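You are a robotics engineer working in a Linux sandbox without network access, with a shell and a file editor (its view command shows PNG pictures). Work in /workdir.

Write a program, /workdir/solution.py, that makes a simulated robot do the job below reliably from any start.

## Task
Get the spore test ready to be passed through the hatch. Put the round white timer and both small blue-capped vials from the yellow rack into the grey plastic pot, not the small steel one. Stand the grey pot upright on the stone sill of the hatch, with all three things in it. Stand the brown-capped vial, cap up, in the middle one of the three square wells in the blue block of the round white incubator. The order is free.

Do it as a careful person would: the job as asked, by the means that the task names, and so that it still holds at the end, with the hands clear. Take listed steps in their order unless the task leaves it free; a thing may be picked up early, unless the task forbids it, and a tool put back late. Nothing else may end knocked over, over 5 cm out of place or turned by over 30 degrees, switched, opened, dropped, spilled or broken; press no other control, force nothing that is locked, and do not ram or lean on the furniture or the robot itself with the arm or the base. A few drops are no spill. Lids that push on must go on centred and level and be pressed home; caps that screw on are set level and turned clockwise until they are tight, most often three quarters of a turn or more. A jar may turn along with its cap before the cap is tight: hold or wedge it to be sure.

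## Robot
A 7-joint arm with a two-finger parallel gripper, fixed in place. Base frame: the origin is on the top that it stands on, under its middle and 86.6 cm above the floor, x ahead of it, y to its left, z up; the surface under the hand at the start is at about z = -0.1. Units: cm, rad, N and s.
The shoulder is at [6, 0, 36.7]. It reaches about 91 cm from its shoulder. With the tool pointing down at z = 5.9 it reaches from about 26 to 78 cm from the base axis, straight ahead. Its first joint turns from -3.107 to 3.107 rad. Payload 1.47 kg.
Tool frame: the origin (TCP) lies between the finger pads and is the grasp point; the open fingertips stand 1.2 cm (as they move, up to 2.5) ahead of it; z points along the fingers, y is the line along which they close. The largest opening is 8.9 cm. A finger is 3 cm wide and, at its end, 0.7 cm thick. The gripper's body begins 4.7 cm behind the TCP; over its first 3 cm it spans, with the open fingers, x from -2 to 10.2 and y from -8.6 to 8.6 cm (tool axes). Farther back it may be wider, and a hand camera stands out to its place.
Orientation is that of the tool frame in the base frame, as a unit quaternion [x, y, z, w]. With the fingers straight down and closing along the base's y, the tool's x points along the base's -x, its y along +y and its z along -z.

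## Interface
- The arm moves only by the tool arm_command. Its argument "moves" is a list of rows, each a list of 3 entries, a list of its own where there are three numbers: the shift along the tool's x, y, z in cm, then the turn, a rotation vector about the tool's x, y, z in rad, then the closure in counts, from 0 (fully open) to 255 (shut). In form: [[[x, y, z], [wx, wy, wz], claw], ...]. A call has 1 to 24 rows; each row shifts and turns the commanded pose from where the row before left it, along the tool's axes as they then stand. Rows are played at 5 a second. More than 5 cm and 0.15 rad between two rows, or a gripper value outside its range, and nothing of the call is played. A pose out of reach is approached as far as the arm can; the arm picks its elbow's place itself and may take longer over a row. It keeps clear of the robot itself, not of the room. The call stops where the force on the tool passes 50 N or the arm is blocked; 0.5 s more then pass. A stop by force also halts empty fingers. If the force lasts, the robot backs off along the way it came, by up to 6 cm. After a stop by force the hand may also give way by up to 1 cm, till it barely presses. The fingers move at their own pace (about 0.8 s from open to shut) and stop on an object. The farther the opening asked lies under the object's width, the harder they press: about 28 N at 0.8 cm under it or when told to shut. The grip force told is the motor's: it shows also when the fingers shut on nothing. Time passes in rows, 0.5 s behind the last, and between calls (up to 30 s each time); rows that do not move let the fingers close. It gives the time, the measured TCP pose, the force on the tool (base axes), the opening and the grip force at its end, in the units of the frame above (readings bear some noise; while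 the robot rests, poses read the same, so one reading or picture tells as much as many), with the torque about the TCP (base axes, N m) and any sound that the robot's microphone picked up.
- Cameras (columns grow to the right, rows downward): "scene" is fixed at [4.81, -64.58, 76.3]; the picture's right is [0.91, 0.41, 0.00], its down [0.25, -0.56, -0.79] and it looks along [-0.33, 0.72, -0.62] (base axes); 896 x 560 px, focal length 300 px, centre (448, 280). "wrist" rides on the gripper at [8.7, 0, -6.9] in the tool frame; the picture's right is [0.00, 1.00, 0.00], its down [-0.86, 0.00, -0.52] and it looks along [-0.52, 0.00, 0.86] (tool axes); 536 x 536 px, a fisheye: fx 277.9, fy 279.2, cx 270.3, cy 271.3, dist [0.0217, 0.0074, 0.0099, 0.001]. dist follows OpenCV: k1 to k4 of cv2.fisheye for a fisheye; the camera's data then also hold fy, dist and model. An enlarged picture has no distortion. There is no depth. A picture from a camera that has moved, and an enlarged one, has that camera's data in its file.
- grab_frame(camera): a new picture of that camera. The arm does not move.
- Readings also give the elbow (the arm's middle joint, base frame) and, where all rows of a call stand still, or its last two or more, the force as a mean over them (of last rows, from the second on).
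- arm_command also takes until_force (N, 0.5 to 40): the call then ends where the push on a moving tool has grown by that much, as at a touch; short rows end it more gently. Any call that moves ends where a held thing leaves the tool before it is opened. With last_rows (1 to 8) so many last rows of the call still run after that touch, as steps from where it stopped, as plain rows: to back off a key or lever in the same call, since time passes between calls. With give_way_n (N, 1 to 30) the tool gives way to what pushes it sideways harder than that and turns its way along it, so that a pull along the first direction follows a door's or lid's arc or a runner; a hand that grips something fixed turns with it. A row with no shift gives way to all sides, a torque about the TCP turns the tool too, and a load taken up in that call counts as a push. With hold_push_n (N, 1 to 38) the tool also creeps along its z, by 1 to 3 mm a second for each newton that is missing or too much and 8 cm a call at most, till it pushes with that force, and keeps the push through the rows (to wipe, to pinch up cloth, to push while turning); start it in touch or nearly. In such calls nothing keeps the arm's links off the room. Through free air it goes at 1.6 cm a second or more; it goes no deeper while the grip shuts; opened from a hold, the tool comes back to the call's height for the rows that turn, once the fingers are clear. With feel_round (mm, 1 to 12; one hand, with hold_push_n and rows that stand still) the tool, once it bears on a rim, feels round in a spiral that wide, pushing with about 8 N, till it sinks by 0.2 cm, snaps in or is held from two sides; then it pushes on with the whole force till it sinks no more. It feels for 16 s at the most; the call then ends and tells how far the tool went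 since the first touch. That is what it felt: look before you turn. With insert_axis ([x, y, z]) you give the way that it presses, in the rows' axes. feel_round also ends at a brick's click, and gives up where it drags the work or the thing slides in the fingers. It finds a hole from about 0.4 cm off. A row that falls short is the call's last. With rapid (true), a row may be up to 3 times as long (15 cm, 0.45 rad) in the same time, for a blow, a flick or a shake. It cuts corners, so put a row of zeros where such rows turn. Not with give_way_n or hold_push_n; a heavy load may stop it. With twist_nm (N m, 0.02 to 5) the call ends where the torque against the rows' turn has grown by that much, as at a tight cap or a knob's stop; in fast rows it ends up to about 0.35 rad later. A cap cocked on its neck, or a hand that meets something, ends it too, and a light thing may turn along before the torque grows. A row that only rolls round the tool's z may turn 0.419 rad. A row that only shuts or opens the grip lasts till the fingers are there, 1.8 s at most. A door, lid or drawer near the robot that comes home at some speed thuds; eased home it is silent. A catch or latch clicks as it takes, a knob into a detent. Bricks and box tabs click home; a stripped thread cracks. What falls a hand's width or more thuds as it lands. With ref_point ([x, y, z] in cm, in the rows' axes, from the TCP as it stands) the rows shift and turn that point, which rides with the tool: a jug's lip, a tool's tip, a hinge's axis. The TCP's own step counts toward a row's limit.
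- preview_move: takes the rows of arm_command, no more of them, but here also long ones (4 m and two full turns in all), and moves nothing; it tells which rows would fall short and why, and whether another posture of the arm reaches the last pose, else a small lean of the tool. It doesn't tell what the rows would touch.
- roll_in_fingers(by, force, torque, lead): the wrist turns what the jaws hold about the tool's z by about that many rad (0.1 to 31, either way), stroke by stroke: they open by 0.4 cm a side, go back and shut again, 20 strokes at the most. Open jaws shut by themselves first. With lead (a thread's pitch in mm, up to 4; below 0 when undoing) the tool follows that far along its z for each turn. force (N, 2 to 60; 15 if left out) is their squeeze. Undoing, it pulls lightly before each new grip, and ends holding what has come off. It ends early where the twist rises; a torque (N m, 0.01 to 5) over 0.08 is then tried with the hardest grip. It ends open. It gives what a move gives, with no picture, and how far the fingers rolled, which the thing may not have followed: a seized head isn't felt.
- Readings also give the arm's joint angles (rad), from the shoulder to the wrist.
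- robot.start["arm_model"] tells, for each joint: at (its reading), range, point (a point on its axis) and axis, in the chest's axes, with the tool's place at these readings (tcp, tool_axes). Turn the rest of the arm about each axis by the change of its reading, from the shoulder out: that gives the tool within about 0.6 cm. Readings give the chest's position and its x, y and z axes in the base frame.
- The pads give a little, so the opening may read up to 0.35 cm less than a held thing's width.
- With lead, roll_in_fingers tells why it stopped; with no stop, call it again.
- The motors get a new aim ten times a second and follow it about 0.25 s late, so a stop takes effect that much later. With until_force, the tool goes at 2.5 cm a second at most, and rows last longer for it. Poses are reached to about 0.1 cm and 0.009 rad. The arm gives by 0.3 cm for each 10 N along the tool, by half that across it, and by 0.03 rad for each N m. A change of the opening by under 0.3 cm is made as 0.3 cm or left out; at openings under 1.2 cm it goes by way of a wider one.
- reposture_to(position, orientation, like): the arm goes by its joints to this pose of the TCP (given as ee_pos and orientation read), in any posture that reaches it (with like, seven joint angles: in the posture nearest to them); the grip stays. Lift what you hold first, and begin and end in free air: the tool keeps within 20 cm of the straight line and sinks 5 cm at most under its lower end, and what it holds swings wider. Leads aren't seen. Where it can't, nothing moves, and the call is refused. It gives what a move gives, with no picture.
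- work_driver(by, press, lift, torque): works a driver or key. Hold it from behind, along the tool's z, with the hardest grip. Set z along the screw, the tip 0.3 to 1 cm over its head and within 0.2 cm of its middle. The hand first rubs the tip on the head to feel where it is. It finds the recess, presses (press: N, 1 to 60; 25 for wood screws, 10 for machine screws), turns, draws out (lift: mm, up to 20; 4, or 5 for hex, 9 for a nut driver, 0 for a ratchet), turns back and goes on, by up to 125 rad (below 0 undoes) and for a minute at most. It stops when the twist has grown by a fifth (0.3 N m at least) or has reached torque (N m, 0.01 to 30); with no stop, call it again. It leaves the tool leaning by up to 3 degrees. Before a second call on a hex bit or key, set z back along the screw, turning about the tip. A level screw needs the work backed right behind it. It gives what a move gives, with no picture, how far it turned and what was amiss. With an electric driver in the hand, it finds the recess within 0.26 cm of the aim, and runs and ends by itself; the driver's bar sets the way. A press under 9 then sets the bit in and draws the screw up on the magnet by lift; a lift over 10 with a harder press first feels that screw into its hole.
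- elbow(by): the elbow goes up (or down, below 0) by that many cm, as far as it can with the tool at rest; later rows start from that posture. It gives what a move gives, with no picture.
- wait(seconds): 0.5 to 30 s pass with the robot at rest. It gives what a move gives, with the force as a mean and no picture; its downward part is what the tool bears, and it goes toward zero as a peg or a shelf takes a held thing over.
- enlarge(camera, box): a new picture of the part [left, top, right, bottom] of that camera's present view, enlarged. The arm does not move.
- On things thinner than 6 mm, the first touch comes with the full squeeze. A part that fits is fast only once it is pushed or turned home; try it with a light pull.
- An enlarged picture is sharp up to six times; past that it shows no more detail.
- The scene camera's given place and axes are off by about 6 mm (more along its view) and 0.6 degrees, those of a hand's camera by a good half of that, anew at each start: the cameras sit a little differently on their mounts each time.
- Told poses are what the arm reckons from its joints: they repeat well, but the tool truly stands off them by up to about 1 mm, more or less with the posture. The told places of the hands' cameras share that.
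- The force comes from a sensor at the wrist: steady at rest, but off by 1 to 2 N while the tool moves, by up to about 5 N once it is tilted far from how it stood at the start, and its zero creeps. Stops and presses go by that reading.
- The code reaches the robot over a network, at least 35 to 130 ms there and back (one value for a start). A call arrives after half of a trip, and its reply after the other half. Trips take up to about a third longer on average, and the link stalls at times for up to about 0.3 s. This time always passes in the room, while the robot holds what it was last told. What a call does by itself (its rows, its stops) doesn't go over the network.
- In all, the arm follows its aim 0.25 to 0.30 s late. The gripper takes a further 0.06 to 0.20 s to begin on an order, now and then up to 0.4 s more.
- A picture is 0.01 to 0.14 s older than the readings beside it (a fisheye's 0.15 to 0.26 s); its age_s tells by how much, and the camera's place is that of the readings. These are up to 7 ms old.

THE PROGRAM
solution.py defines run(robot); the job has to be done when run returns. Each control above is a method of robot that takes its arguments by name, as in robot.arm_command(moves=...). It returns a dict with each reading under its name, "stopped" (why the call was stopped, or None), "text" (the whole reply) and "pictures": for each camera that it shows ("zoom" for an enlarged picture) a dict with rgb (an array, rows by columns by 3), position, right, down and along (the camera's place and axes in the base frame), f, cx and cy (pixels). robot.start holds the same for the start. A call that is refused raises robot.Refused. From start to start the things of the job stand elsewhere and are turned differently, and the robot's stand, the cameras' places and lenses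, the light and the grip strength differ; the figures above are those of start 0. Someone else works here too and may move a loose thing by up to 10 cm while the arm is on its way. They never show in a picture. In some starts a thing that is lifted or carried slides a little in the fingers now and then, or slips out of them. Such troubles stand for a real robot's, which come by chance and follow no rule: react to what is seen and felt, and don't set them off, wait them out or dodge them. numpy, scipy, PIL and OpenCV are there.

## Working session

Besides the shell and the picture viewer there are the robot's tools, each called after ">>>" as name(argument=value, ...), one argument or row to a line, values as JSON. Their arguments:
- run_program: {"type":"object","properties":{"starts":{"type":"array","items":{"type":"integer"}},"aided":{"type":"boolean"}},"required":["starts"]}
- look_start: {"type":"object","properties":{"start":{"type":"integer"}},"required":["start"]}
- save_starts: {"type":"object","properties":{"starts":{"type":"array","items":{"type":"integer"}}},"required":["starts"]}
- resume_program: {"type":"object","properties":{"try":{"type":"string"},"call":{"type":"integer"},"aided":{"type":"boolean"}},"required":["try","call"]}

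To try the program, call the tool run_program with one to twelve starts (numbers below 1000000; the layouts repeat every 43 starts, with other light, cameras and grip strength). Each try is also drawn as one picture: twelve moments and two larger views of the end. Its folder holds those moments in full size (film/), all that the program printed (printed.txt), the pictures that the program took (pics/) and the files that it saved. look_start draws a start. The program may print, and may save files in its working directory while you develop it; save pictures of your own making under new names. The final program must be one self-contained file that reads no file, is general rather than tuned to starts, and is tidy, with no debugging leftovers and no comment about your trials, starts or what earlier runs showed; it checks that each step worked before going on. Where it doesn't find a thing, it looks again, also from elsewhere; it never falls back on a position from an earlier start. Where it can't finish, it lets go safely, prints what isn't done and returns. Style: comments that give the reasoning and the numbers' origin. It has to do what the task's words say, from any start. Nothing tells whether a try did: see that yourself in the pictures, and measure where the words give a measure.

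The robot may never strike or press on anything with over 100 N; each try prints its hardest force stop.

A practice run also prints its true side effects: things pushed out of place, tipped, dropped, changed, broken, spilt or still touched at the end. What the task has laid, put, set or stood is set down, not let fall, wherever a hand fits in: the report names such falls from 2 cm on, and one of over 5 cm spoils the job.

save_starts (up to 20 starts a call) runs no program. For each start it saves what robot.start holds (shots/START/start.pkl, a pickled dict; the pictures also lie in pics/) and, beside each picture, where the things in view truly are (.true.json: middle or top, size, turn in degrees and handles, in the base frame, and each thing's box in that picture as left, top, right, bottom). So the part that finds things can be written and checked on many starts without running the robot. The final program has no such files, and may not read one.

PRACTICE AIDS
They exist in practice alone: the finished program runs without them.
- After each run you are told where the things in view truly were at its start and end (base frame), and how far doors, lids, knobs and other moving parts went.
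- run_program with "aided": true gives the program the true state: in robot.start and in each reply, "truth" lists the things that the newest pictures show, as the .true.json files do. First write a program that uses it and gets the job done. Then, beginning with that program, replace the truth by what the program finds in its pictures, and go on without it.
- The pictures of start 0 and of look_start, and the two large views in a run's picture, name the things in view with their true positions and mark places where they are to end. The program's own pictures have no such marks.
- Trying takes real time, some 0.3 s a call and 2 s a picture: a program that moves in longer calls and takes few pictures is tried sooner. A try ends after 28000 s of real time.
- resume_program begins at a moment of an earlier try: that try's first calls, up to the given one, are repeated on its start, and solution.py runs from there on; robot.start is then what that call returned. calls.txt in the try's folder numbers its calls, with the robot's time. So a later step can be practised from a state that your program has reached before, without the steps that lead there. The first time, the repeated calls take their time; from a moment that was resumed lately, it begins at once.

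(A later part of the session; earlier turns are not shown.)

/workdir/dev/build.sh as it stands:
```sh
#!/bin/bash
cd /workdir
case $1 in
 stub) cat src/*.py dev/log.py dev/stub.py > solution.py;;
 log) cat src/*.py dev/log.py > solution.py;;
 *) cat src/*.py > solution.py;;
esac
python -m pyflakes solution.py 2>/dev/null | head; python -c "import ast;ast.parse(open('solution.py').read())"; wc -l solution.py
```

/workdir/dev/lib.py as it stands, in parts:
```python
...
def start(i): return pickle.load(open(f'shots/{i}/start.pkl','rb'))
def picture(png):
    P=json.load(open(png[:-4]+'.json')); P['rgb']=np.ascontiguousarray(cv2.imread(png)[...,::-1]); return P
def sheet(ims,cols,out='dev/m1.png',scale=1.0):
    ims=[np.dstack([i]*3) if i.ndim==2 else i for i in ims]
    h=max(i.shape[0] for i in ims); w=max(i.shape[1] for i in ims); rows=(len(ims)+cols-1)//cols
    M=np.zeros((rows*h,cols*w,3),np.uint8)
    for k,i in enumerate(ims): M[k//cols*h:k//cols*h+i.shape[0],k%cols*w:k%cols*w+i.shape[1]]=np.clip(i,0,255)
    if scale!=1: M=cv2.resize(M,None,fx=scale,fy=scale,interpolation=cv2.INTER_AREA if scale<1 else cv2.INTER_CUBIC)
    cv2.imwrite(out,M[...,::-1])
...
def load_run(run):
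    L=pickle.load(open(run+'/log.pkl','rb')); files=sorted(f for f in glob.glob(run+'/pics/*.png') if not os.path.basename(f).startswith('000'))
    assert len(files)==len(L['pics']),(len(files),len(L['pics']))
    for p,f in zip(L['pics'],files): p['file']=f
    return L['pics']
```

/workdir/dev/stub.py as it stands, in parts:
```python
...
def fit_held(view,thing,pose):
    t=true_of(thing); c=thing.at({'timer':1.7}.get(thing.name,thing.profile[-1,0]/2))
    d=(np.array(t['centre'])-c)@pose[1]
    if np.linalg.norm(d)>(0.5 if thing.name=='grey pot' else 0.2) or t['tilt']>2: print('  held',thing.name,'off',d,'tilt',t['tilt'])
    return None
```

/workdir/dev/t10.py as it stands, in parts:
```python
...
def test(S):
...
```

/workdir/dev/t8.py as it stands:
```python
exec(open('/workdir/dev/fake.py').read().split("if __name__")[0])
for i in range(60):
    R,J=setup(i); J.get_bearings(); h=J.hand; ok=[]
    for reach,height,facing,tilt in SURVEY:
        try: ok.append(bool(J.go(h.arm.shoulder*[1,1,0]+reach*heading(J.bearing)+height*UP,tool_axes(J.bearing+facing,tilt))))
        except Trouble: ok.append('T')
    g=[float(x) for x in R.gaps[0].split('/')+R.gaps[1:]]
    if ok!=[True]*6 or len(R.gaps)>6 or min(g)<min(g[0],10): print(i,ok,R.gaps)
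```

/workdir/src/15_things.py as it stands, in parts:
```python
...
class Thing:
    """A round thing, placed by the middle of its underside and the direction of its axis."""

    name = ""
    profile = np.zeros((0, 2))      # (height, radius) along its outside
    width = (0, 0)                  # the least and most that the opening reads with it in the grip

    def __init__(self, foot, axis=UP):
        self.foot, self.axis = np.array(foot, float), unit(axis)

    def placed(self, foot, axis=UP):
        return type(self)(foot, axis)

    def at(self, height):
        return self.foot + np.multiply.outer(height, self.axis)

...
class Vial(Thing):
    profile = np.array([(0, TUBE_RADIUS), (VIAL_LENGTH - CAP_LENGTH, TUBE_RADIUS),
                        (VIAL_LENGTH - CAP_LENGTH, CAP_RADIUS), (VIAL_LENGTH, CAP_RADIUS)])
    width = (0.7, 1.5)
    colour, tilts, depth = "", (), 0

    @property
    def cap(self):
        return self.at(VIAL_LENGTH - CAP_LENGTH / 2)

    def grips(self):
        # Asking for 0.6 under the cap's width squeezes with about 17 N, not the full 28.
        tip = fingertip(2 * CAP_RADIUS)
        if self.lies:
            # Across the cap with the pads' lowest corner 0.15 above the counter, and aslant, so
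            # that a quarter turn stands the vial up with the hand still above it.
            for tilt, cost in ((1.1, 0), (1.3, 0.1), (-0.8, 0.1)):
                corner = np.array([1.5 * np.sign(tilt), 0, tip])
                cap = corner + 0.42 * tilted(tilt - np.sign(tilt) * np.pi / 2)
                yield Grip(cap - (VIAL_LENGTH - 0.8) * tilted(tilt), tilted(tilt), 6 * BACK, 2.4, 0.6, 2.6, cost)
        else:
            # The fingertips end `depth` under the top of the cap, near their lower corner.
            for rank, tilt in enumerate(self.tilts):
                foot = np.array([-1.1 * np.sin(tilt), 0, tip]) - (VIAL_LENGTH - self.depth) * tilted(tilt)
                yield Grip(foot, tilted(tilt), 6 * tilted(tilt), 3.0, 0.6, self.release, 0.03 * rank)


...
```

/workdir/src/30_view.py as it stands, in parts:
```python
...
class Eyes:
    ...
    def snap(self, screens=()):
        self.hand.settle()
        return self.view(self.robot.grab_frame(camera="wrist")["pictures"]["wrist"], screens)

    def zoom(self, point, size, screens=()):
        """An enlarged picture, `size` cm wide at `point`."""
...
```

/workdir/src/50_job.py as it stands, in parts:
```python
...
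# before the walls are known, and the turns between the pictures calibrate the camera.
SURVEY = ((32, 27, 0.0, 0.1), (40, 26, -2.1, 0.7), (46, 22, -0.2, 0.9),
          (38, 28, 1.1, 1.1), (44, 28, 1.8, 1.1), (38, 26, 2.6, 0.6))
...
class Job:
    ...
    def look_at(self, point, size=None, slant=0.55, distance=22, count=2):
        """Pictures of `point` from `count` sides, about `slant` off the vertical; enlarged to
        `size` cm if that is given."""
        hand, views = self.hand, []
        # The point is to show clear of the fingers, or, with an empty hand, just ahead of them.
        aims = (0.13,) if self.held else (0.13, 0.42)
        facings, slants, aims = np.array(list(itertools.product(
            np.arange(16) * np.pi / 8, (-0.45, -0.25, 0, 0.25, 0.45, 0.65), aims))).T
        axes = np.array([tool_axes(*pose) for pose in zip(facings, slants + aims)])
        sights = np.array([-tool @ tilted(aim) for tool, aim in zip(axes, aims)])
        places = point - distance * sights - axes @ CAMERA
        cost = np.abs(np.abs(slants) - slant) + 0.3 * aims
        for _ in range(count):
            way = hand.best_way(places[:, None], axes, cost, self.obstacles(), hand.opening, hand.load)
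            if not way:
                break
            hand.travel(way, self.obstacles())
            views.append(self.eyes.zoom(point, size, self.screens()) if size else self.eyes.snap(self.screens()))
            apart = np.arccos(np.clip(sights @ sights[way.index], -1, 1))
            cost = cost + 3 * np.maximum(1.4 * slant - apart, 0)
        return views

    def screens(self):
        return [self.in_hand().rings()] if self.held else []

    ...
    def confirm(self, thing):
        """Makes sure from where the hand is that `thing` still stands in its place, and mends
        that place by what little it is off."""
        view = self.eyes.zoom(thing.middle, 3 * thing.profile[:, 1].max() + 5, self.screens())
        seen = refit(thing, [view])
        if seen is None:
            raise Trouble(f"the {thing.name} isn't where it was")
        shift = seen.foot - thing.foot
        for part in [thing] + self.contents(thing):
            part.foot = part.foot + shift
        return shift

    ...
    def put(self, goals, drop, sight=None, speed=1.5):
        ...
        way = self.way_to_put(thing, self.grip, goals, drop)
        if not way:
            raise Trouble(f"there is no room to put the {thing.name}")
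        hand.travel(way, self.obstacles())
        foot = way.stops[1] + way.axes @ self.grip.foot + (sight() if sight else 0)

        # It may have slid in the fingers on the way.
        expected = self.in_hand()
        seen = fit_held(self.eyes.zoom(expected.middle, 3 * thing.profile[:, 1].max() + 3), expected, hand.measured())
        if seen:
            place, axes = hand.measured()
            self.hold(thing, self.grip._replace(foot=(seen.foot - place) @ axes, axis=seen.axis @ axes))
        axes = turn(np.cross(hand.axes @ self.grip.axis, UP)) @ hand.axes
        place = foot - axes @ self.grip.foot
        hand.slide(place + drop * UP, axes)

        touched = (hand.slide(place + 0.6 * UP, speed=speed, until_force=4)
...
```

```bash
cd /workdir; sed -i 's/SURVEY = ((32, 27, 0.0, 0.1)/SURVEY = ((36, 25, 0.0, 0.1)/' src/50_job.py; OMP_NUM_THREADS=1 python dev/t8.py; OMP_NUM_THREADS=1 python - <<'E'
exec(open('/workdir/dev/t10.py').read().split("if __name__")[0]+open('/workdir/dev/t10.py').read().split("if __name__")[1].split('\n',1)[1].split("if __name__")[0] if 0 else open('/workdir/dev/t10.py').read().rsplit("if __name__",1)[0])
test(SURVEY)
for i in (9,19,26,37): print(start(i)['ee_pos'],start(i)['joint angles'],start(i)['elbow'])
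E
```

```text
9 [True, True, True, True, True, True] ['2/2', '9', '16', '20', '20', '25', '28', '29']
13 [True, True, True, True, True, True] ['2/2', '20', '18', '18', '19', '22', '24']
19 [True, True, True, True, True, True] ['4/4', '5', '13', '19', '19', '21', '23', '25']
59 [True, True, True, True, True, True] ['10/10', '30', '20', '20', '27', '31', '32']
((36, 25, 0.0, 0.1), (40, 26, -2.1, 0.7), (46, 22, -0.2, 0.9), (38, 28, 1.1, 1.1), (44, 28, 1.8, 1.1), (38, 26, 2.6, 0.6)) 
 timer [ 0  0 12 20 10  1] pot [ 0  1  7 15 20] inc [ 0  0  5 38] sillpot [ 0  0 43] sill [0.9 1.  1. ]
[36.87, 13.22, 29.83] [1.061, -0.52, -0.6, 2.529, -0.325, 1.077, -2.457] [3.3, -10.9, 64.32]
[31.38, 6.35, 34.22] [0.956, -0.909, -0.539, 2.608, -0.424, 1.386, -2.456] [-3.48, -18.2, 58.2]
[39.1, 0.03, 37.79] [1.004, -0.749, -0.752, 2.335, -0.489, 1.424, -2.66] [-0.2, -16.4, 60.79]
[39.19, 8.23, 37.64] [1.197, -0.674, -0.742, 2.316, -0.442, 1.377, -2.473] [3.71, -15.48, 61.99]
```

```bash
cd /workdir; OMP_NUM_THREADS=1 python - <<'E'
exec(open('dev/lib.py').read())
ims=[]
for run,ks in (('012_start2',(9,10,11,13,14,19,20,23,24,25,26,30)),('012_start31',(9,10,13,14,19,25)),('012_start5',(19,20))):
    L=load_run('runs/'+run)
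    ims+=[cv2.resize(picture(L[k]['file'])['rgb'],(536,536)) for k in ks]
L=load_run('runs/012_start5')
print([(k,p['stack'][2],p['stack'][3]) for k,p in enumerate(L) if 'inspect' in p['stack']])
ims+=[cv2.resize(picture(p['file'])['rgb'],(536,536)) for p in L if 'inspect' in p['stack']][6:10]
sheet(ims,6,scale=0.55)
E
```

```text
[(9, 'inspect', 'make_ready'), (10, 'inspect', 'make_ready'), (19, 'inspect', 'make_ready'), (20, 'inspect', 'make_ready'), (25, 'inspect', 'make_ready'), (26, 'inspect', 'make_ready'), (37, 'inspect', 'make_ready'), (38, 'inspect', 'make_ready'), (49, 'inspect', 'make_ready'), (50, 'inspect', 'make_ready'), (61, 'inspect', 'make_ready'), (62, 'inspect', 'make_ready')]
```

View /workdir/dev/m1.png

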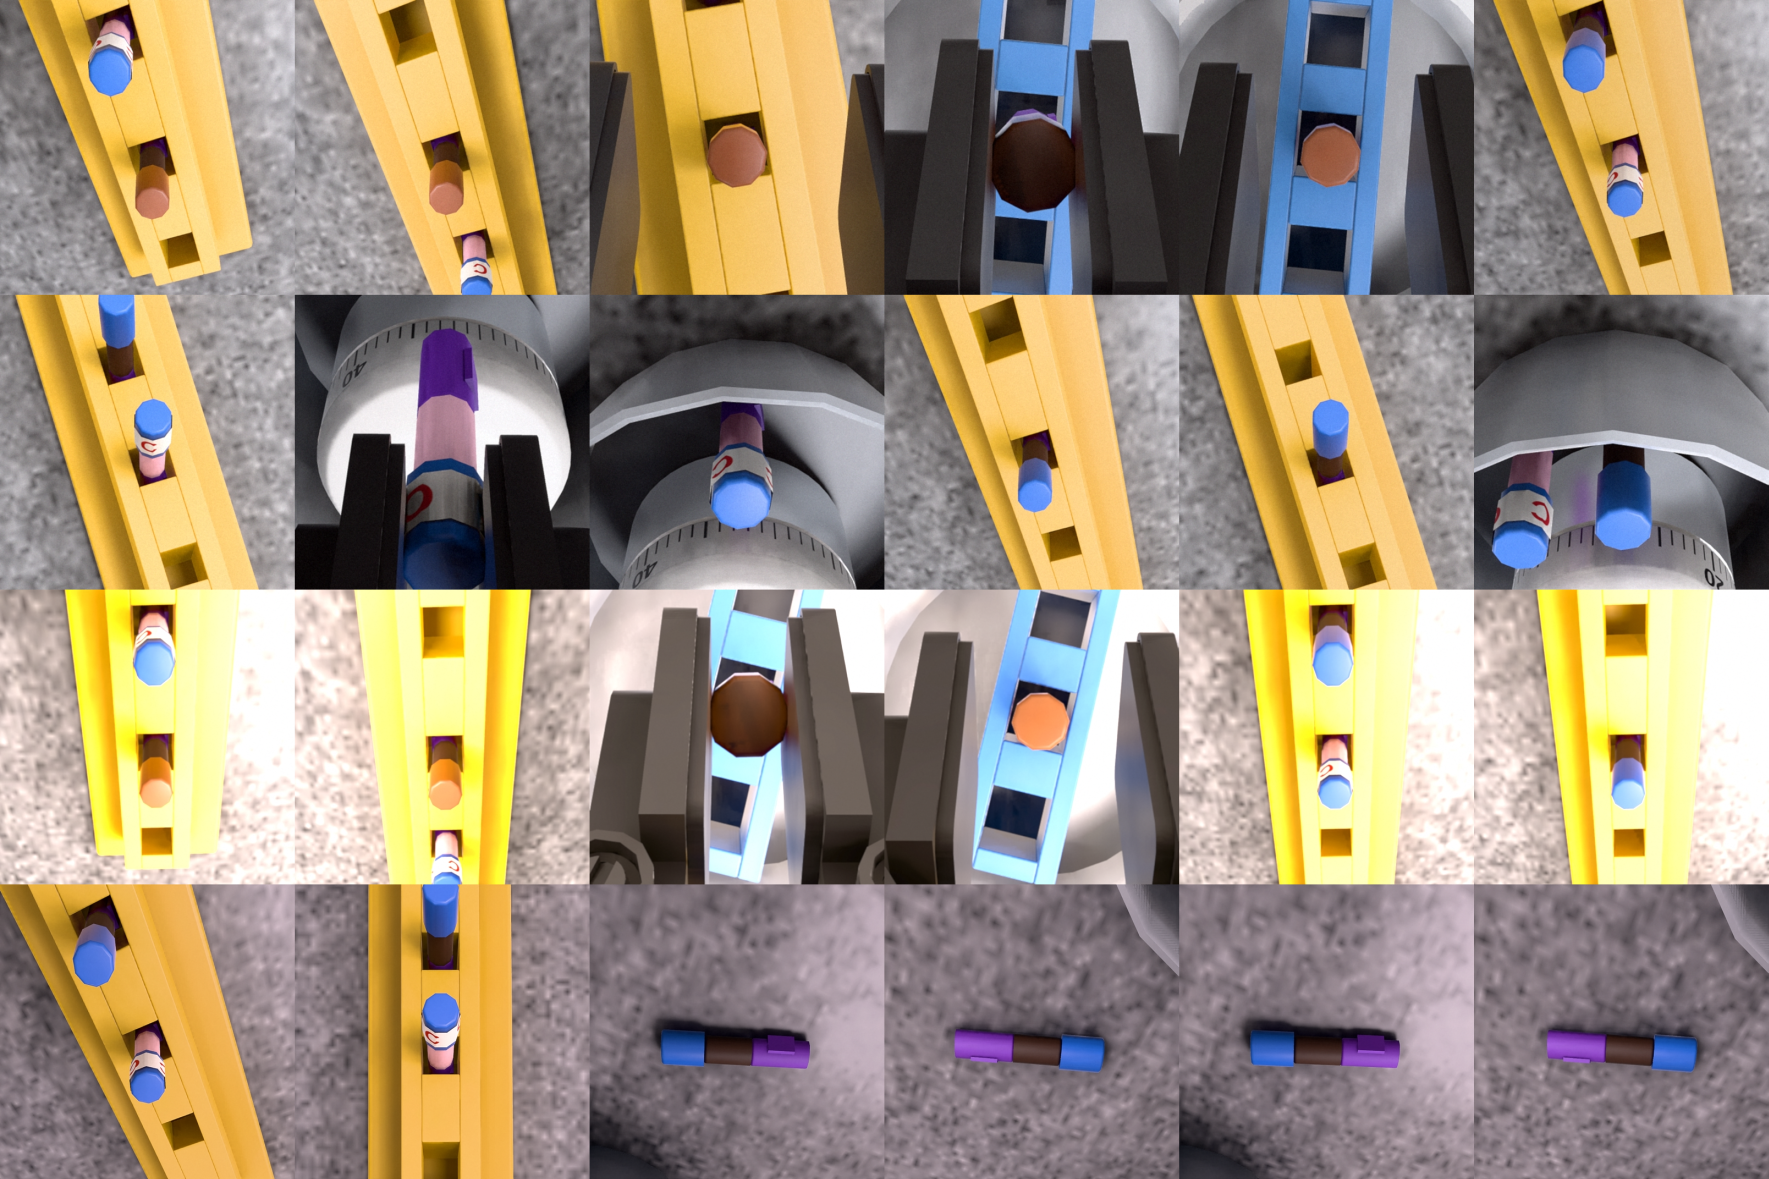

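```bash
cd /workdir; python - <<'E'
s=open('src/50_job.py').read()
s=s.replace("view = self.eyes.zoom(thing.middle, 3 * thing.profile[:, 1].max() + 5, self.screens())","view = self.eyes.look(thing.middle, thing.close_up, self.screens())")
s=s.replace("fit_held(self.eyes.zoom(expected.middle, 3 * thing.profile[:, 1].max() + 3), expected","fit_held(self.eyes.look(expected.middle, thing.close_up), expected")
s=s.replace("self.eyes.zoom(point, size, self.screens()) if size else self.eyes.snap(self.screens())","self.eyes.look(point, size, self.screens())")
open('src/50_job.py','w').write(s)
s=open('src/30_view.py').read()
s+='''
    def look(self, point, size, screens=()):
        """Enlarging pays only for small things: a wide box comes out coarser than the fisheye."""
        return self.zoom(point, size, screens) if size else self.snap(screens)
'''
open('src/30_view.py','w').write(s)
s=open('src/15_things.py').read()
s=s.replace("""with it in the grip
""","""with it in the grip
    close_up = None                 # the width of an enlarged picture of it, if it needs one
""",1).replace("""    width = (0.7, 1.5)
""","""    width, close_up = (0.7, 1.5), 7
""")
open('src/15_things.py','w').write(s)
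E
dev/build.sh stub
```

```text
1108 solution.py
```

>>> run_program(
  starts=[10,11,12,13,15,16,17,18,22,26,30,42],
  aided=true,
)

```text
start 10: the program ran to its end; ended at 263 s after 189 calls; force stops 0; side effects: none; picture: runs/013_start10/film.png
truly, at the start (base frame, cm): kitchen timer middle [16.3, -15.1, 1.3], turned -138.0 degrees; drip pot middle [41.3, -6.1, 2.6], turned 102.0 degrees; blue-capped control spore vial middle [38.9, -32.4, 3.0], turned -43.0 degrees; blue-capped processed spore vial middle [41.9, -35.3, 3.0], turned -43.0 degrees; hatch sill top [41.4, 33.4, 7.4], turned -43.0 degrees; brown-capped processed spore vial middle [35.8, -29.5, 3.0], turned -43.0 degrees; incubator middle well top [73.3, -42.5, 3.6], turned -43.0 degrees; dial middle [16.3, -15.1, 4.4], turned to 0.0 degrees (shut 0.0, open 355.0); vial rack middle [40.4, -33.8, 1.1], turned -43.0 degrees
truly, at the end (base frame, cm): kitchen timer middle [56.7, 18.7, 9.5], turned -114.0 degrees; drip pot middle [57.6, 17.9, 10.4], turned 68.0 degrees; blue-capped control spore vial middle [59.4, 14.0, 10.6], turned -22.0 degrees; blue-capped processed spore vial middle [60.4, 18.1, 8.3], turned 3.0 degrees; hatch sill top [41.4, 33.4, 7.4], turned -43.0 degrees; brown-capped processed spore vial middle [73.2, -42.5, 6.4], turned -28.0 degrees; incubator middle well top [73.3, -42.5, 3.6], turned -43.0 degrees; dial middle [56.7, 18.7, 12.6], turned to 0.3 degrees (shut 0.0, open 355.0); gallipot middle [61.9, -21.0, 1.8], turned -43.0 degrees
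truly, parts that move: dial turns from 0 (shut) to 355 (open) degrees: 0 at the start, 0 to 0.4 on the way, 0.3 at the end
   ! kitchen timer moved 0.7 t=201.3 call 143 [40.7, -5.7, 1.8] 1
   ! drip pot moved 0.5 t=201.3 call 143 [41.8, -6.0, 2.7] 1
brown op1.24 dz0.04; timer op6.17 dz0.08; blue- op1.24 dz0.02; blue- op1.24 dz0.35; grey  op0.29 dz-0.05; end t 262.6 calls 189 pics 45 cpu 7

start 11: the program ran to its end; ended at 267 s after 190 calls; force stops 0; side effects: none; picture: runs/013_start11/film.png
truly, at the start (base frame, cm): kitchen timer middle [23.9, -26.4, 0.8], turned -36.0 degrees; drip pot middle [33.7, -16.4, 2.1], turned 166.0 degrees; blue-capped control spore vial middle [37.0, -42.1, 2.5], turned -43.0 degrees; blue-capped processed spore vial middle [40.1, -44.9, 2.5], turned -43.0 degrees; hatch sill top [39.4, 23.8, 6.9], turned -43.0 degrees; brown-capped processed spore vial middle [34.0, -39.2, 2.5], turned -43.0 degrees; incubator middle well top [71.5, -52.1, 3.1], turned -43.0 degrees; dial middle [23.9, -26.4, 3.9], turned to 0.0 degrees (shut 0.0, open 355.0); gallipot middle [60.0, -30.6, 1.3], turned -43.0 degrees
truly, at the end (base frame, cm): kitchen timer middle [55.7, 8.1, 9.0], turned 4.0 degrees; drip pot middle [54.8, 8.5, 9.9], turned 172.0 degrees; blue-capped control spore vial middle [51.7, 7.3, 9.5], turned -75.0 degrees; blue-capped processed spore vial middle [53.0, 11.0, 7.8], turned -53.0 degrees; hatch sill top [39.4, 23.8, 6.9], turned -43.0 degrees; brown-capped processed spore vial middle [71.3, -52.2, 5.9], turned -24.0 degrees; incubator middle well top [71.5, -52.1, 3.1], turned -43.0 degrees; dial middle [55.7, 8.1, 12.1], turned to 0.0 degrees (shut 0.0, open 355.0); gallipot middle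 [60.0, -30.6, 1.3], turned -43.0 degrees
truly, parts that move: dial turns from 0 (shut) to 355 (open) degrees: 0 at the start, 0 to 0 on the way, 0 at the end
   ! kitchen timer moved 0.8 t=204.8 call 145 [33.9, -16.9, 1.4] 2
   ! drip pot moved 0.6 t=204.8 call 145 [33.0, -16.6, 2.3] 2
  held grey pot off [-0.36  0.38 -0.24] tilt 2
  refit grey pot [-0.49 -0.08  0.  ] 0
brown op1.18 dz0.04; timer op6.16 dz0.08; blue- op1.18 dz0.01; blue- op1.25 dz0.40; grey  op0.27 dz-0.01; end t 267.1 calls 190 pics 45 cpu 7

start 12: the program ran to its end; ended at 445 s after 318 calls; force stops 0; side effects: none; picture: runs/013_start12/film.png
truly, at the start (base frame, cm): kitchen timer middle [26.0, -38.4, 1.4], turned 159.0 degrees; drip pot middle [43.0, -20.7, 2.7], turned -68.0 degrees; blue-capped control spore vial middle [37.9, -37.9, 3.0], turned -43.0 degrees; blue-capped processed spore vial middle [41.0, -40.8, 3.0], turned -43.0 degrees; hatch sill top [40.7, 27.9, 7.4], turned -43.0 degrees; brown-capped processed spore vial middle [34.8, -35.1, 3.0], turned -43.0 degrees; incubator middle well top [72.3, -48.2, 3.6], turned -43.0 degrees; dial middle [26.0, -38.4, 4.4], turned to 0.0 degrees (shut 0.0, open 355.0); vial rack middle [39.4, -39.4, 1.1], turned -43.0 degrees
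truly, at the end (base frame, cm): kitchen timer middle [57.3, 12.4, 9.6], turned -131.0 degrees; drip pot middle [56.1, 12.5, 10.5], turned -42.0 degrees; blue-capped control spore vial middle [53.6, 11.0, 9.7], turned -57.0 degrees; blue-capped processed spore vial middle [53.5, 14.4, 8.4], turned -39.0 degrees; hatch sill top [40.7, 27.9, 7.4], turned -43.0 degrees; brown-capped processed spore vial middle [72.2, -48.2, 6.4], turned -7.0 degrees; incubator middle well top [72.3, -48.2, 3.6], turned -43.0 degrees; dial middle [57.3, 12.4, 12.6], turned to 0.0 degrees (shut 0.0, open 355.0); gallipot middle [60.9, -26.6, 1.9], turned -43.0 degrees
truly, parts that move: dial turns from 0 (shut) to 355 (open) degrees: 0 at the start, 0 to 0 on the way, 0 at the end
   [arm_command] call 46 t=63.3 stopped in row 4: the held thing left the tool; the commanded pose is now the measured one [0.0, 0.1, 0.0] []
Looking again: lifting the brown-capped vial failed (stopped in row 4: the held thing left the tool; the commanded pose is now the measured one).
   ! kitchen timer moved 7.9 t=163.3 call 113 [28.3, -46.0, 1.4] 0
Looking again: the fingers missed the timer.
   [arm_command] call 157 t=223.3 stopped in row 7: the held thing left the tool; the commanded pose is now the measured one [-0.1, -0.1, 0.1] []
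Looking again: lifting the timer failed (stopped in row 7: the held thing left the tool; the commanded pose is now the measured one).
  held grey pot off [-0.43  0.35 -0.07] tilt 3
  refit grey pot [-0.49 -0.18  0.  ] 0
brown op1.15 dz0.00; timer op6.20 dz0.13; blue- op1.25 dz0.05; blue- op1.25 dz0.44; grey  op0.75 dz0.07; end t 444.4 calls 318 pics 80 cpu 11

start 13: the program ran to its end; ended at 266 s after 188 calls; force stops 0; side effects: none; picture: runs/013_start13/film.png
truly, at the start (base frame, cm): kitchen timer middle [27.3, 7.5, 1.3], turned 22.0 degrees; drip pot middle [43.9, 10.6, 2.6], turned -166.0 degrees; blue-capped control spore vial middle [59.1, -2.3, 3.0], turned 7.0 degrees; blue-capped processed spore vial middle [63.3, -1.8, 3.0], turned 7.0 degrees; hatch sill top [10.7, 42.4, 7.4], turned 7.0 degrees; brown-capped processed spore vial middle [55.0, -2.8, 3.0], turned 7.0 degrees; incubator middle well top [89.1, 17.4, 3.6], turned 7.0 degrees; vial rack middle [61.2, -2.0, 1.1], turned 7.0 degrees; dial middle [27.3, 7.5, 4.3], turned to 0.0 degrees (shut 0.0, open 355.0)
truly, at the end (base frame, cm): kitchen timer middle [31.3, 44.4, 9.5], turned -22.0 degrees; drip pot middle [32.6, 44.6, 10.4], turned 165.0 degrees; blue-capped control spore vial middle [34.5, 45.9, 9.0], turned -45.0 degrees; blue-capped processed spore vial middle [34.1, 47.0, 8.3], turned -116.0 degrees; hatch sill top [10.7, 42.4, 7.4], turned 7.0 degrees; brown-capped processed spore vial middle [89.0, 17.3, 6.4], turned 22.0 degrees; incubator middle well top [89.1, 17.4, 3.6], turned 7.0 degrees; dial middle [31.3, 44.4, 12.5], turned to 0.0 degrees (shut 0.0, open 355.0); gallipot middle [65.4, 22.6, 1.8], turned 7.0 degrees; hatch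 right bolt middle [50.9, 35.8, 56.8], slid to 0.0 (shut 0.0, open 4.0)
truly, parts that move: dial turns from 0 (shut) to 355 (open) degrees: 0 at the start, 0 to 0 on the way, 0 at the end; hatch right bolt slides from 0 (shut) to 40 (open) mm: 0 at the start, 0 to 0 on the way, 0 at the end
brown op1.25 dz0.09; timer op6.15 dz0.07; blue- op1.25 dz0.01; blue- op1.25 dz0.41; grey  op0.93 dz-0.05; end t 265.9 calls 188 pics 45 cpu 8

start 15: the program ran to its end; ended at 321 s after 228 calls; force stops 0; side effects: none; picture: runs/013_start15/film.png
truly, at the start (base frame, cm): kitchen timer middle [8.6, -20.2, 1.3], turned 41.0 degrees; drip pot middle [51.0, -19.1, 2.6], turned 154.0 degrees; blue-capped control spore vial middle [42.0, -36.1, 3.0], turned -43.0 degrees; blue-capped processed spore vial middle [45.0, -39.0, 3.0], turned -43.0 degrees; hatch sill top [45.1, 29.7, 7.4], turned -43.0 degrees; brown-capped processed spore vial middle [38.9, -33.2, 3.0], turned -43.0 degrees; incubator middle well top [76.3, -46.5, 3.6], turned -43.0 degrees; gallipot middle [65.1, -24.9, 1.8], turned -43.0 degrees; vial rack middle [43.5, -37.5, 1.1], turned -43.0 degrees; dial middle [8.6, -20.2, 4.4], turned to 0.0 degrees (shut 0.0, open 355.0)
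truly, at the end (base frame, cm): kitchen timer middle [62.1, 14.0, 9.5], turned 103.0 degrees; drip pot middle [60.8, 14.3, 10.4], turned 172.0 degrees; blue-capped control spore vial middle [58.2, 13.2, 8.3], turned 32.0 degrees; blue-capped processed spore vial middle [59.4, 17.1, 8.3], turned -57.0 degrees; hatch sill top [45.1, 29.7, 7.4], turned -43.0 degrees; brown-capped processed spore vial middle [76.2, -46.5, 6.4], turned -28.0 degrees; incubator middle well top [76.3, -46.5, 3.6], turned -43.0 degrees; dial middle [62.1, 14.0, 12.6], turned to 0.0 degrees (shut 0.0, open 355.0); gallipot middle [65.1, -24.9, 1.8], turned -43.0 degrees
truly, parts that move: dial turns from 0 (shut) to 355 (open) degrees: 0 at the start, 0 to 0 on the way, 0 at the end
   ! kitchen timer moved 6.9 t=92.8 call 66 [10.2, -26.9, 1.3] 0
Looking again: the fingers missed the timer.
  refit blue-capped vial [-0.45 -0.21  0.05] 0
brown op1.23 dz0.02; timer op6.16 dz0.09; blue- op1.23 dz0.07; blue- op1.23 dz0.03; grey  op0.84 dz0.01; end t 321.2 calls 228 pics 56 cpu 9

start 16: the program crashed; ended at 247 s after 177 calls; force stops 0; side effects: none; picture: runs/013_start16/film.png
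truly, at the start (base frame, cm): kitchen timer middle [23.0, 18.0, 0.9], turned -21.0 degrees; drip pot middle [51.0, 26.5, 2.2], turned -180.0 degrees; blue-capped control spore vial middle [57.6, 1.0, 2.6], turned 0.0 degrees; blue-capped processed spore vial middle [61.8, 0.9, 2.6], turned 0.0 degrees; brown-capped processed spore vial middle [53.4, 1.0, 2.6], turned 0.0 degrees; incubator middle well top [89.8, 16.8, 3.2], turned 0.0 degrees; vial rack middle [59.7, 1.0, 0.7], turned 0.0 degrees; dial middle [23.0, 18.0, 4.0], turned to 0.0 degrees (shut 0.0, open 355.0); gallipot middle [66.8, 24.9, 1.4], turned 0.0 degrees
truly, at the end (base frame, cm): kitchen timer middle [52.0, 27.0, 1.3], turned -32.0 degrees; drip pot middle [50.9, 26.4, 2.2], turned -179.0 degrees; blue-capped control spore vial middle [47.4, 25.7, 2.4], turned 15.0 degrees; blue-capped processed spore vial middle [62.1, 0.6, 2.6], turned -36.0 degrees; brown-capped processed spore vial middle [89.8, 16.8, 6.0], turned -4.0 degrees; incubator middle well top [89.8, 16.8, 3.2], turned 0.0 degrees; vial rack middle [59.7, 1.0, 0.7], turned 0.0 degrees; dial middle [52.0, 27.0, 4.4], turned to 0.1 degrees (shut 0.0, open 355.0); gallipot middle [66.8, 24.9, 1.4], turned 0.0 degrees
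truly, parts that move: dial turns from 0 (shut) to 355 (open) degrees: 0 at the start, 0 to 0.1 on the way, 0.1 at the end
   [arm_command] call 69 t=97.7 stopped in row 6: the held thing left the tool; the commanded pose is now the measured one [-0.2, 0.4, -0.4] []
Looking again: lifting the timer failed (stopped in row 6: the held thing left the tool; the commanded pose is now the measured one).
   [reposture_to] call 165 t=229.2 the held thing left the tool; the commanded pose is now the measured one [-0.2, -0.1, -0.6] []
Looking again: a move was cut short (the held thing left the tool; the commanded pose is now the measured one).
brown op1.25 dz-0.08; timer op6.11 dz0.05; blue- op1.25 dz0.06; blue- op1.12 end t 246.9 calls 176 pics 43 cpu 7
Traceback (most recent call last):
  File "solution.py", line 504, in swing
    reply = self.robot.reposture_to(position=np.asarray(place).tolist(), like=q.tolist(),
  File "solution.py", line 1038, in f
    r=getattr(s._r,n)(**k); s.n+=1; s.clock=r.get('clock',s.clock); J=JOB[0]
Refused: it found no way there; nothing moved

During handling of the above exception, another exception occurred:

Traceback (most recent call last):
  File "solution.py", line 1079, in run
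    try: J.work()
         ~~~~~~^^
  File "solution.py", line 1008, in work
    self.survey()
    ~~~~~~~~~~~^^
  File "solution.py", line 773, in survey
    if self.go(place, tool_axes(self.bearing + facing, tilt)):
       ~~~~~~~^^^^^^^^^^^^^^^^^^^^^^^^^^^^^^^^^^^^^^^^^^^^^^^
  File "solution.py", line 736, in go
    self.hand.travel(way, self.obstacles())
    ~~~~~~~~~~~~~~~~^^^^^^^^^^^^^^^^^^^^^^^
  File "solution.py", line 518, in travel
    self.swing(way.stops[0], way.axes, way.posture)
    ~~~~~~~~~~^^^^^^^^^^^^^^^^^^^^^^^^^^^^^^^^^^^^^
  File "solution.py", line 507, in swing
    raise Trouble(f"a move was refused ({refusal})")
<run_path>.Trouble: a move was refused (it found no way there; nothing moved)

start 17: the program ran to its end; ended at 271 s after 188 calls; force stops 0; side effects: none; picture: runs/013_start17/film.png
truly, at the start (base frame, cm): kitchen timer middle [26.5, -43.3, 1.0], turned -11.0 degrees; drip pot middle [31.8, -10.1, 2.3], turned -34.0 degrees; blue-capped control spore vial middle [39.0, -41.3, 2.7], turned -47.0 degrees; blue-capped processed spore vial middle [41.9, -44.3, 2.7], turned -47.0 degrees; hatch sill top [45.8, 24.3, 7.1], turned -47.0 degrees; brown-capped processed spore vial middle [36.1, -38.2, 2.7], turned -47.0 degrees; incubator middle well top [72.7, -53.6, 3.3], turned -47.0 degrees; dial middle [26.5, -43.3, 4.0], turned to 0.0 degrees (shut 0.0, open 355.0); vial rack middle [40.4, -42.8, 0.8], turned -47.0 degrees; hatch right bolt middle [64.6, -12.0, 56.5], slid to 0.0 (shut 0.0, open 4.0)
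truly, at the end (base frame, cm): kitchen timer middle [61.9, 7.4, 9.2], turned 46.0 degrees; drip pot middle [60.7, 7.8, 10.1], turned -21.0 degrees; blue-capped control spore vial middle [58.3, 5.8, 8.0], turned 37.0 degrees; blue-capped processed spore vial middle [58.0, 7.4, 8.7], turned -171.0 degrees; hatch sill top [45.8, 24.3, 7.1], turned -47.0 degrees; brown-capped processed spore vial middle [72.7, -53.5, 6.1], turned -47.0 degrees; incubator middle well top [72.7, -53.6, 3.3], turned -47.0 degrees; dial middle [61.9, 7.4, 12.2], turned to 0.0 degrees (shut 0.0, open 355.0); gallipot middle [62.7, -31.4, 1.5], turned -47.0 degrees; hatch right bolt middle [64.6, -12.0, 56.5], slid to 0.0 (shut 0.0, open 4.0)
truly, parts that move: dial turns from 0 (shut) to 355 (open) degrees: 0 at the start, 0 to 0 on the way, 0 at the end; hatch right bolt slides from 0 (shut) to 40 (open) mm: 0 at the start, 0 to 0 on the way, 0 at the end
brown op1.22 dz0.02; timer op6.12 dz0.09; blue- op1.22 dz0.03; blue- op1.22 dz0.39; grey  op0.86 dz0.05; end t 270.8 calls 188 pics 45 cpu 7

start 18: the program ran to its end; ended at 260 s after 188 calls; force stops 0; side effects: none; picture: runs/013_start18/film.png
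truly, at the start (base frame, cm): kitchen timer middle [23.6, 2.3, 1.6], turned -143.0 degrees; drip pot middle [26.7, 16.8, 2.9], turned 145.0 degrees; blue-capped control spore vial middle [55.2, -0.3, 3.3], turned 0.0 degrees; blue-capped processed spore vial middle [59.4, -0.3, 3.3], turned 0.0 degrees; hatch sill top [12.1, 49.5, 7.7], turned 0.0 degrees; brown-capped processed spore vial middle [51.0, -0.3, 3.3], turned 0.0 degrees; incubator middle well top [87.2, 15.9, 3.9], turned 0.0 degrees; dial middle [23.6, 2.3, 4.6], turned to 0.0 degrees (shut 0.0, open 355.0); gallipot middle [64.2, 23.8, 2.1], turned 0.0 degrees; vial rack middle [57.3, -0.3, 1.4], turned 0.0 degrees
truly, at the end (base frame, cm): kitchen timer middle [33.1, 49.1, 9.8], turned -160.0 degrees; drip pot middle [34.4, 49.1, 10.7], turned 113.0 degrees; blue-capped control spore vial middle [37.7, 50.3, 10.9], turned 12.0 degrees; blue-capped processed spore vial middle [35.2, 46.0, 8.8], turned 110.0 degrees; hatch sill top [12.1, 49.5, 7.7], turned 0.0 degrees; brown-capped processed spore vial middle [87.1, 15.8, 6.7], turned 15.0 degrees; incubator middle well top [87.2, 15.9, 3.9], turned 0.0 degrees; dial middle [33.1, 49.1, 12.8], turned to 0.0 degrees (shut 0.0, open 355.0); gallipot middle [64.2, 23.8, 2.1], turned 0.0 degrees
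truly, parts that move: dial turns from 0 (shut) to 355 (open) degrees: 0 at the start, 0 to 0.1 on the way, 0 at the end
brown op1.25 dz0.04; timer op6.16 dz0.06; blue- op1.25 dz0.09; blue- op1.25 dz0.12; grey  op0.83 dz-0.00; end t 260.4 calls 188 pics 45 cpu 7

start 22: the program crashed; ended at 16 s after 11 calls; force stops 0; side effects: none; picture: runs/013_start22/film.png
truly, at the start (base frame, cm): kitchen timer middle [19.2, -28.7, 1.7], turned 0.0 degrees; drip pot middle [38.3, -26.7, 3.0], turned 126.0 degrees; blue-capped control spore vial middle [32.3, -45.0, 3.3], turned -51.0 degrees; blue-capped processed spore vial middle [35.0, -48.3, 3.3], turned -51.0 degrees; hatch sill top [44.5, 19.7, 7.7], turned -51.0 degrees; brown-capped processed spore vial middle [29.7, -41.7, 3.3], turned -51.0 degrees; incubator middle well top [64.9, -60.0, 3.9], turned -51.0 degrees; gallipot middle [56.7, -37.1, 2.2], turned -51.0 degrees; dial middle [19.2, -28.7, 4.7], turned to 0.0 degrees (shut 0.0, open 355.0); vial rack middle [33.7, -46.7, 1.4], turned -51.0 degrees
truly, at the end (base frame, cm): kitchen timer middle [19.2, -28.7, 1.7], turned 0.0 degrees; drip pot middle [38.3, -26.7, 3.0], turned 126.0 degrees; blue-capped control spore vial middle [32.3, -45.0, 3.3], turned -51.0 degrees; blue-capped processed spore vial middle [35.0, -48.3, 3.3], turned -51.0 degrees; hatch sill top [44.5, 19.7, 7.7], turned -51.0 degrees; brown-capped processed spore vial middle [29.7, -41.7, 3.3], turned -51.0 degrees; incubator middle well top [64.9, -60.0, 3.9], turned -51.0 degrees; vial rack middle [33.7, -46.7, 1.4], turned -51.0 degrees; dial middle [19.2, -28.7, 4.7], turned to 0.0 degrees (shut 0.0, open 355.0); gallipot middle [56.7, -37.1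, 2.2], turned -51.0 degrees
truly, parts that move: dial turns from 0 (shut) to 355 (open) degrees: 0 at the start, 0 to 0 on the way, 0 at the end
end t 15.9 calls 10 pics 3 cpu 0
Traceback (most recent call last):
  File "solution.py", line 504, in swing
    reply = self.robot.reposture_to(position=np.asarray(place).tolist(), like=q.tolist(),
  File "solution.py", line 1038, in f
    r=getattr(s._r,n)(**k); s.n+=1; s.clock=r.get('clock',s.clock); J=JOB[0]
Refused: it found no way there; nothing moved

During handling of the above exception, another exception occurred:

Traceback (most recent call last):
  File "solution.py", line 1079, in run
    try: J.work()
         ~~~~~~^^
  File "solution.py", line 1008, in work
    self.survey()
    ~~~~~~~~~~~^^
  File "solution.py", line 773, in survey
    if self.go(place, tool_axes(self.bearing + facing, tilt)):
       ~~~~~~~^^^^^^^^^^^^^^^^^^^^^^^^^^^^^^^^^^^^^^^^^^^^^^^
  File "solution.py", line 736, in go
    self.hand.travel(way, self.obstacles())
    ~~~~~~~~~~~~~~~~^^^^^^^^^^^^^^^^^^^^^^^
  File "solution.py", line 518, in travel
    self.swing(way.stops[0], way.axes, way.posture)
    ~~~~~~~~~~^^^^^^^^^^^^^^^^^^^^^^^^^^^^^^^^^^^^^
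  File "solution.py", line 507, in swing
    raise Trouble(f"a move was refused ({refusal})")
<run_path>.Trouble: a move was refused (it found no way there; nothing moved)

start 26: the program ran to its end; ended at 271 s after 189 calls; force stops 0; side effects: none; picture: runs/013_start26/film.png
truly, at the start (base frame, cm): kitchen timer middle [7.8, -28.7, 1.4], turned 173.0 degrees; drip pot middle [33.3, -18.2, 2.7], turned 130.0 degrees; blue-capped control spore vial middle [24.9, -40.9, 3.1], turned -51.0 degrees; blue-capped processed spore vial middle [27.5, -44.2, 3.1], turned -51.0 degrees; hatch sill top [37.0, 23.9, 7.5], turned -51.0 degrees; brown-capped processed spore vial middle [22.3, -37.6, 3.1], turned -51.0 degrees; incubator middle well top [57.5, -55.9, 3.7], turned -51.0 degrees; hatch right bolt middle [52.8, -13.7, 57.0], slid to 0.0 (shut 0.0, open 4.0)
truly, at the end (base frame, cm): kitchen timer middle [51.8, 5.7, 9.6], turned -133.0 degrees; drip pot middle [50.6, 6.3, 10.5], turned 128.0 degrees; blue-capped control spore vial middle [48.3, 6.5, 8.4], turned -12.0 degrees; blue-capped processed spore vial middle [47.4, 7.4, 8.7], turned -8.0 degrees; hatch sill top [37.0, 23.9, 7.5], turned -51.0 degrees; brown-capped processed spore vial middle [57.5, -55.9, 6.5], turned -26.0 degrees; incubator middle well top [57.5, -55.9, 3.7], turned -51.0 degrees; dial middle [51.8, 5.7, 12.7], turned to 0.3 degrees (shut 0.0, open 355.0); gallipot middle [49.3, -32.9, 1.9], turned -51.0 degrees; hatch right bolt middle [52.8, -13.7, 57.0], slid to 0.0 (shut 0.0, open 4.0)
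truly, parts that move: hatch right bolt slides from 0 (shut) to 40 (open) mm: 0 at the start, 0 to 0 on the way, 0 at the end; dial turns from 0 (shut) to 355 (open) degrees: 0 at the start, 0 to 0.3 on the way, 0.3 at the end
   ! kitchen timer moved 0.6 t=205.1 call 142 [34.4, -19.4, 1.9] 2
brown op1.22 dz-0.08; timer op6.15 dz0.66; blue- op1.22 dz0.13; blue- op1.22 dz0.32; grey  op0.27 dz-0.08; end t 270.6 calls 189 pics 45 cpu 9

start 30: the program ran to its end; ended at 274 s after 190 calls; force stops 0; side effects: none; picture: runs/013_start30/film.png
truly, at the start (base frame, cm): kitchen timer middle [6.2, -25.1, 1.3], turned -149.0 degrees; drip pot middle [47.4, -7.1, 2.6], turned -63.0 degrees; blue-capped control spore vial middle [34.3, -36.0, 3.0], turned -45.0 degrees; blue-capped processed spore vial middle [37.3, -39.0, 3.0], turned -45.0 degrees; hatch sill top [39.5, 29.7, 7.4], turned -45.0 degrees; brown-capped processed spore vial middle [31.4, -33.0, 3.0], turned -45.0 degrees; incubator middle well top [68.3, -47.5, 3.6], turned -45.0 degrees; gallipot middle [57.8, -25.5, 1.8], turned -45.0 degrees; vial rack middle [35.8, -37.5, 1.1], turned -45.0 degrees
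truly, at the end (base frame, cm): kitchen timer middle [56.4, 13.2, 9.5], turned -83.0 degrees; drip pot middle [55.1, 13.6, 10.4], turned -81.0 degrees; blue-capped control spore vial middle [52.4, 14.0, 8.9], turned 5.0 degrees; blue-capped processed spore vial middle [52.8, 11.6, 8.3], turned 41.0 degrees; hatch sill top [39.5, 29.7, 7.4], turned -45.0 degrees; brown-capped processed spore vial middle [68.3, -47.5, 6.4], turned -12.0 degrees; incubator middle well top [68.3, -47.5, 3.6], turned -45.0 degrees; dial middle [56.4, 13.2, 12.6], turned to 1.0 degrees (shut 0.0, open 355.0); gallipot middle [57.8, -25.5, 1.8], turned -45.0 degrees
truly, parts that move: dial turns from 0 (shut) to 355 (open) degrees: 0 at the start, 0 to 1.6 on the way, 1 at the end
  held timer off [0.   0.04 0.62] tilt 0
   ! kitchen timer moved 0.7 t=209.7 call 143 [49.2, -7.4, 1.8] 2
   ! drip pot moved 0.6 t=209.7 call 143 [47.9, -7.3, 2.7] 2
  held grey pot off [0.36 0.24 0.07] tilt 4
brown op1.20 dz-0.01; timer op6.15 dz0.68; blue- op1.23 dz0.07; blue- op1.23 dz0.38; grey  op0.27 dz0.37; end t 274.2 calls 190 pics 45 cpu 10

start 42: the program ran to its end; ended at 324 s after 228 calls; force stops 0; side effects: none; picture: runs/013_start42/film.png
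truly, at the start (base frame, cm): kitchen timer middle [6.7, -19.3, 1.0], turned -75.0 degrees; drip pot middle [30.8, -33.3, 2.4], turned 147.0 degrees; blue-capped control spore vial middle [27.1, -49.2, 2.7], turned -51.0 degrees; blue-capped processed spore vial middle [29.7, -52.5, 2.7], turned -51.0 degrees; hatch sill top [38.8, 15.6, 7.1], turned -51.0 degrees; brown-capped processed spore vial middle [24.4, -46.0, 2.7], turned -51.0 degrees; incubator middle well top [59.7, -64.0, 3.3], turned -51.0 degrees; vial rack middle [28.4, -50.9, 0.8], turned -51.0 degrees; dial middle [6.7, -19.3, 4.1], turned to 0.0 degrees (shut 0.0, open 355.0); gallipot middle [51.4, -41.2, 1.5], turned -51.0 degrees
truly, at the end (base frame, cm): kitchen timer middle [49.0, 4.0, 9.2], turned -94.0 degrees; drip pot middle [48.5, 2.8, 10.2], turned 85.0 degrees; blue-capped control spore vial middle [47.7, -0.6, 10.3], turned -96.0 degrees; blue-capped processed spore vial middle [45.7, 0.6, 10.3], turned -122.0 degrees; hatch sill top [38.8, 15.6, 7.1], turned -51.0 degrees; brown-capped processed spore vial middle [59.6, -64.0, 6.1], turned -21.0 degrees; incubator middle well top [59.7, -64.0, 3.3], turned -51.0 degrees; dial middle [49.0, 4.0, 12.3], turned to 0.9 degrees (shut 0.0, open 355.0); gallipot middle [51.4, -41.2, 1.5], turned -51.0 degrees
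truly, parts that move: dial turns from 0 (shut) to 355 (open) degrees: 0 at the start, 0 to 0.9 on the way, 0.9 at the end
   ! kitchen timer moved 6.1 t=93.1 call 66 [1.9, -23.0, 1.0] 0
Looking again: the fingers met something beside the timer.
brown op1.15 dz0.04; timer op6.13 dz0.06; blue- op1.23 dz0.07; blue- op1.23 dz0.47; grey  op0.87 dz-0.07; end t 324.1 calls 228 pics 56 cpu 8
```

```bash
cd /workdir; tail -4 runs/013_start22/calls.txt | cut -c1-330; tail -7 runs/013_start16/calls.txt | cut -c1-330;  sed -n 58,68p runs/013_start15/calls.txt | cut -c1-200; OMP_NUM_THREADS=1 python - <<'E'
exec(open('dev/lib.py').read())
ims=[]
for run in ('013_start12','013_start15','013_start42'):
    L=load_run('runs/'+run)
    for k,p in enumerate(L):
        if p['stack'][3:5]==['confirm','take'] or ('confirm' in p['stack'] and 'take' in p['stack'] and p['kind']=='wrist'):
            print(run,k,p['n'],p['fresh'][:3]); ims.append(picture(p['file'])['rgb'])
sheet(ims,5,scale=0.6)
E
```

```text
7 10.8 s grab_frame
8 14.8 s reposture_to
9 15.9 s wait
10 16.0 s grab_frame
170 236.6 s grab_frame
171 240.2 s reposture_to
172 241.3 s wait
173 241.3 s grab_frame
174 245.9 s reposture_to
175 246.9 s wait
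176 247.0 s grab_frame
58 81.0 s arm_command
59 82.0 s wait
60 82.1 s enlarge
61 84.1 s arm_command
62 87.1 s reposture_to
63 88.2 s wait
64 88.3 s grab_frame
65 89.1 s arm_command
66 92.8 s arm_command
67 94.4 s arm_command
68 96.0 s arm_command
013_start12 29 111 ['kitchen timer', 'drip pot', 'blue-capped control spore vial']
013_start12 40 152 ['kitchen timer', 'drip pot', 'blue-capped control spore vial']
013_start12 51 193 ['kitchen timer', 'drip pot', 'blue-capped control spore vial']
013_start12 67 269 ['kitchen timer', 'drip pot', 'blue-capped control spore vial']
013_start15 16 64 ['kitchen timer', 'drip pot', 'blue-capped control spore vial']
013_start15 27 105 ['kitchen timer', 'drip pot', 'blue-capped control spore vial']
013_start15 43 180 ['kitchen timer', 'drip pot', 'blue-capped control spore vial']
013_start42 16 64 ['kitchen timer', 'drip pot', 'blue-capped control spore vial']
013_start42 27 104 ['kitchen timer', 'drip pot', 'blue-capped control spore vial']
013_start42 43 179 ['kitchen timer', 'drip pot', 'blue-capped control spore vial']
```

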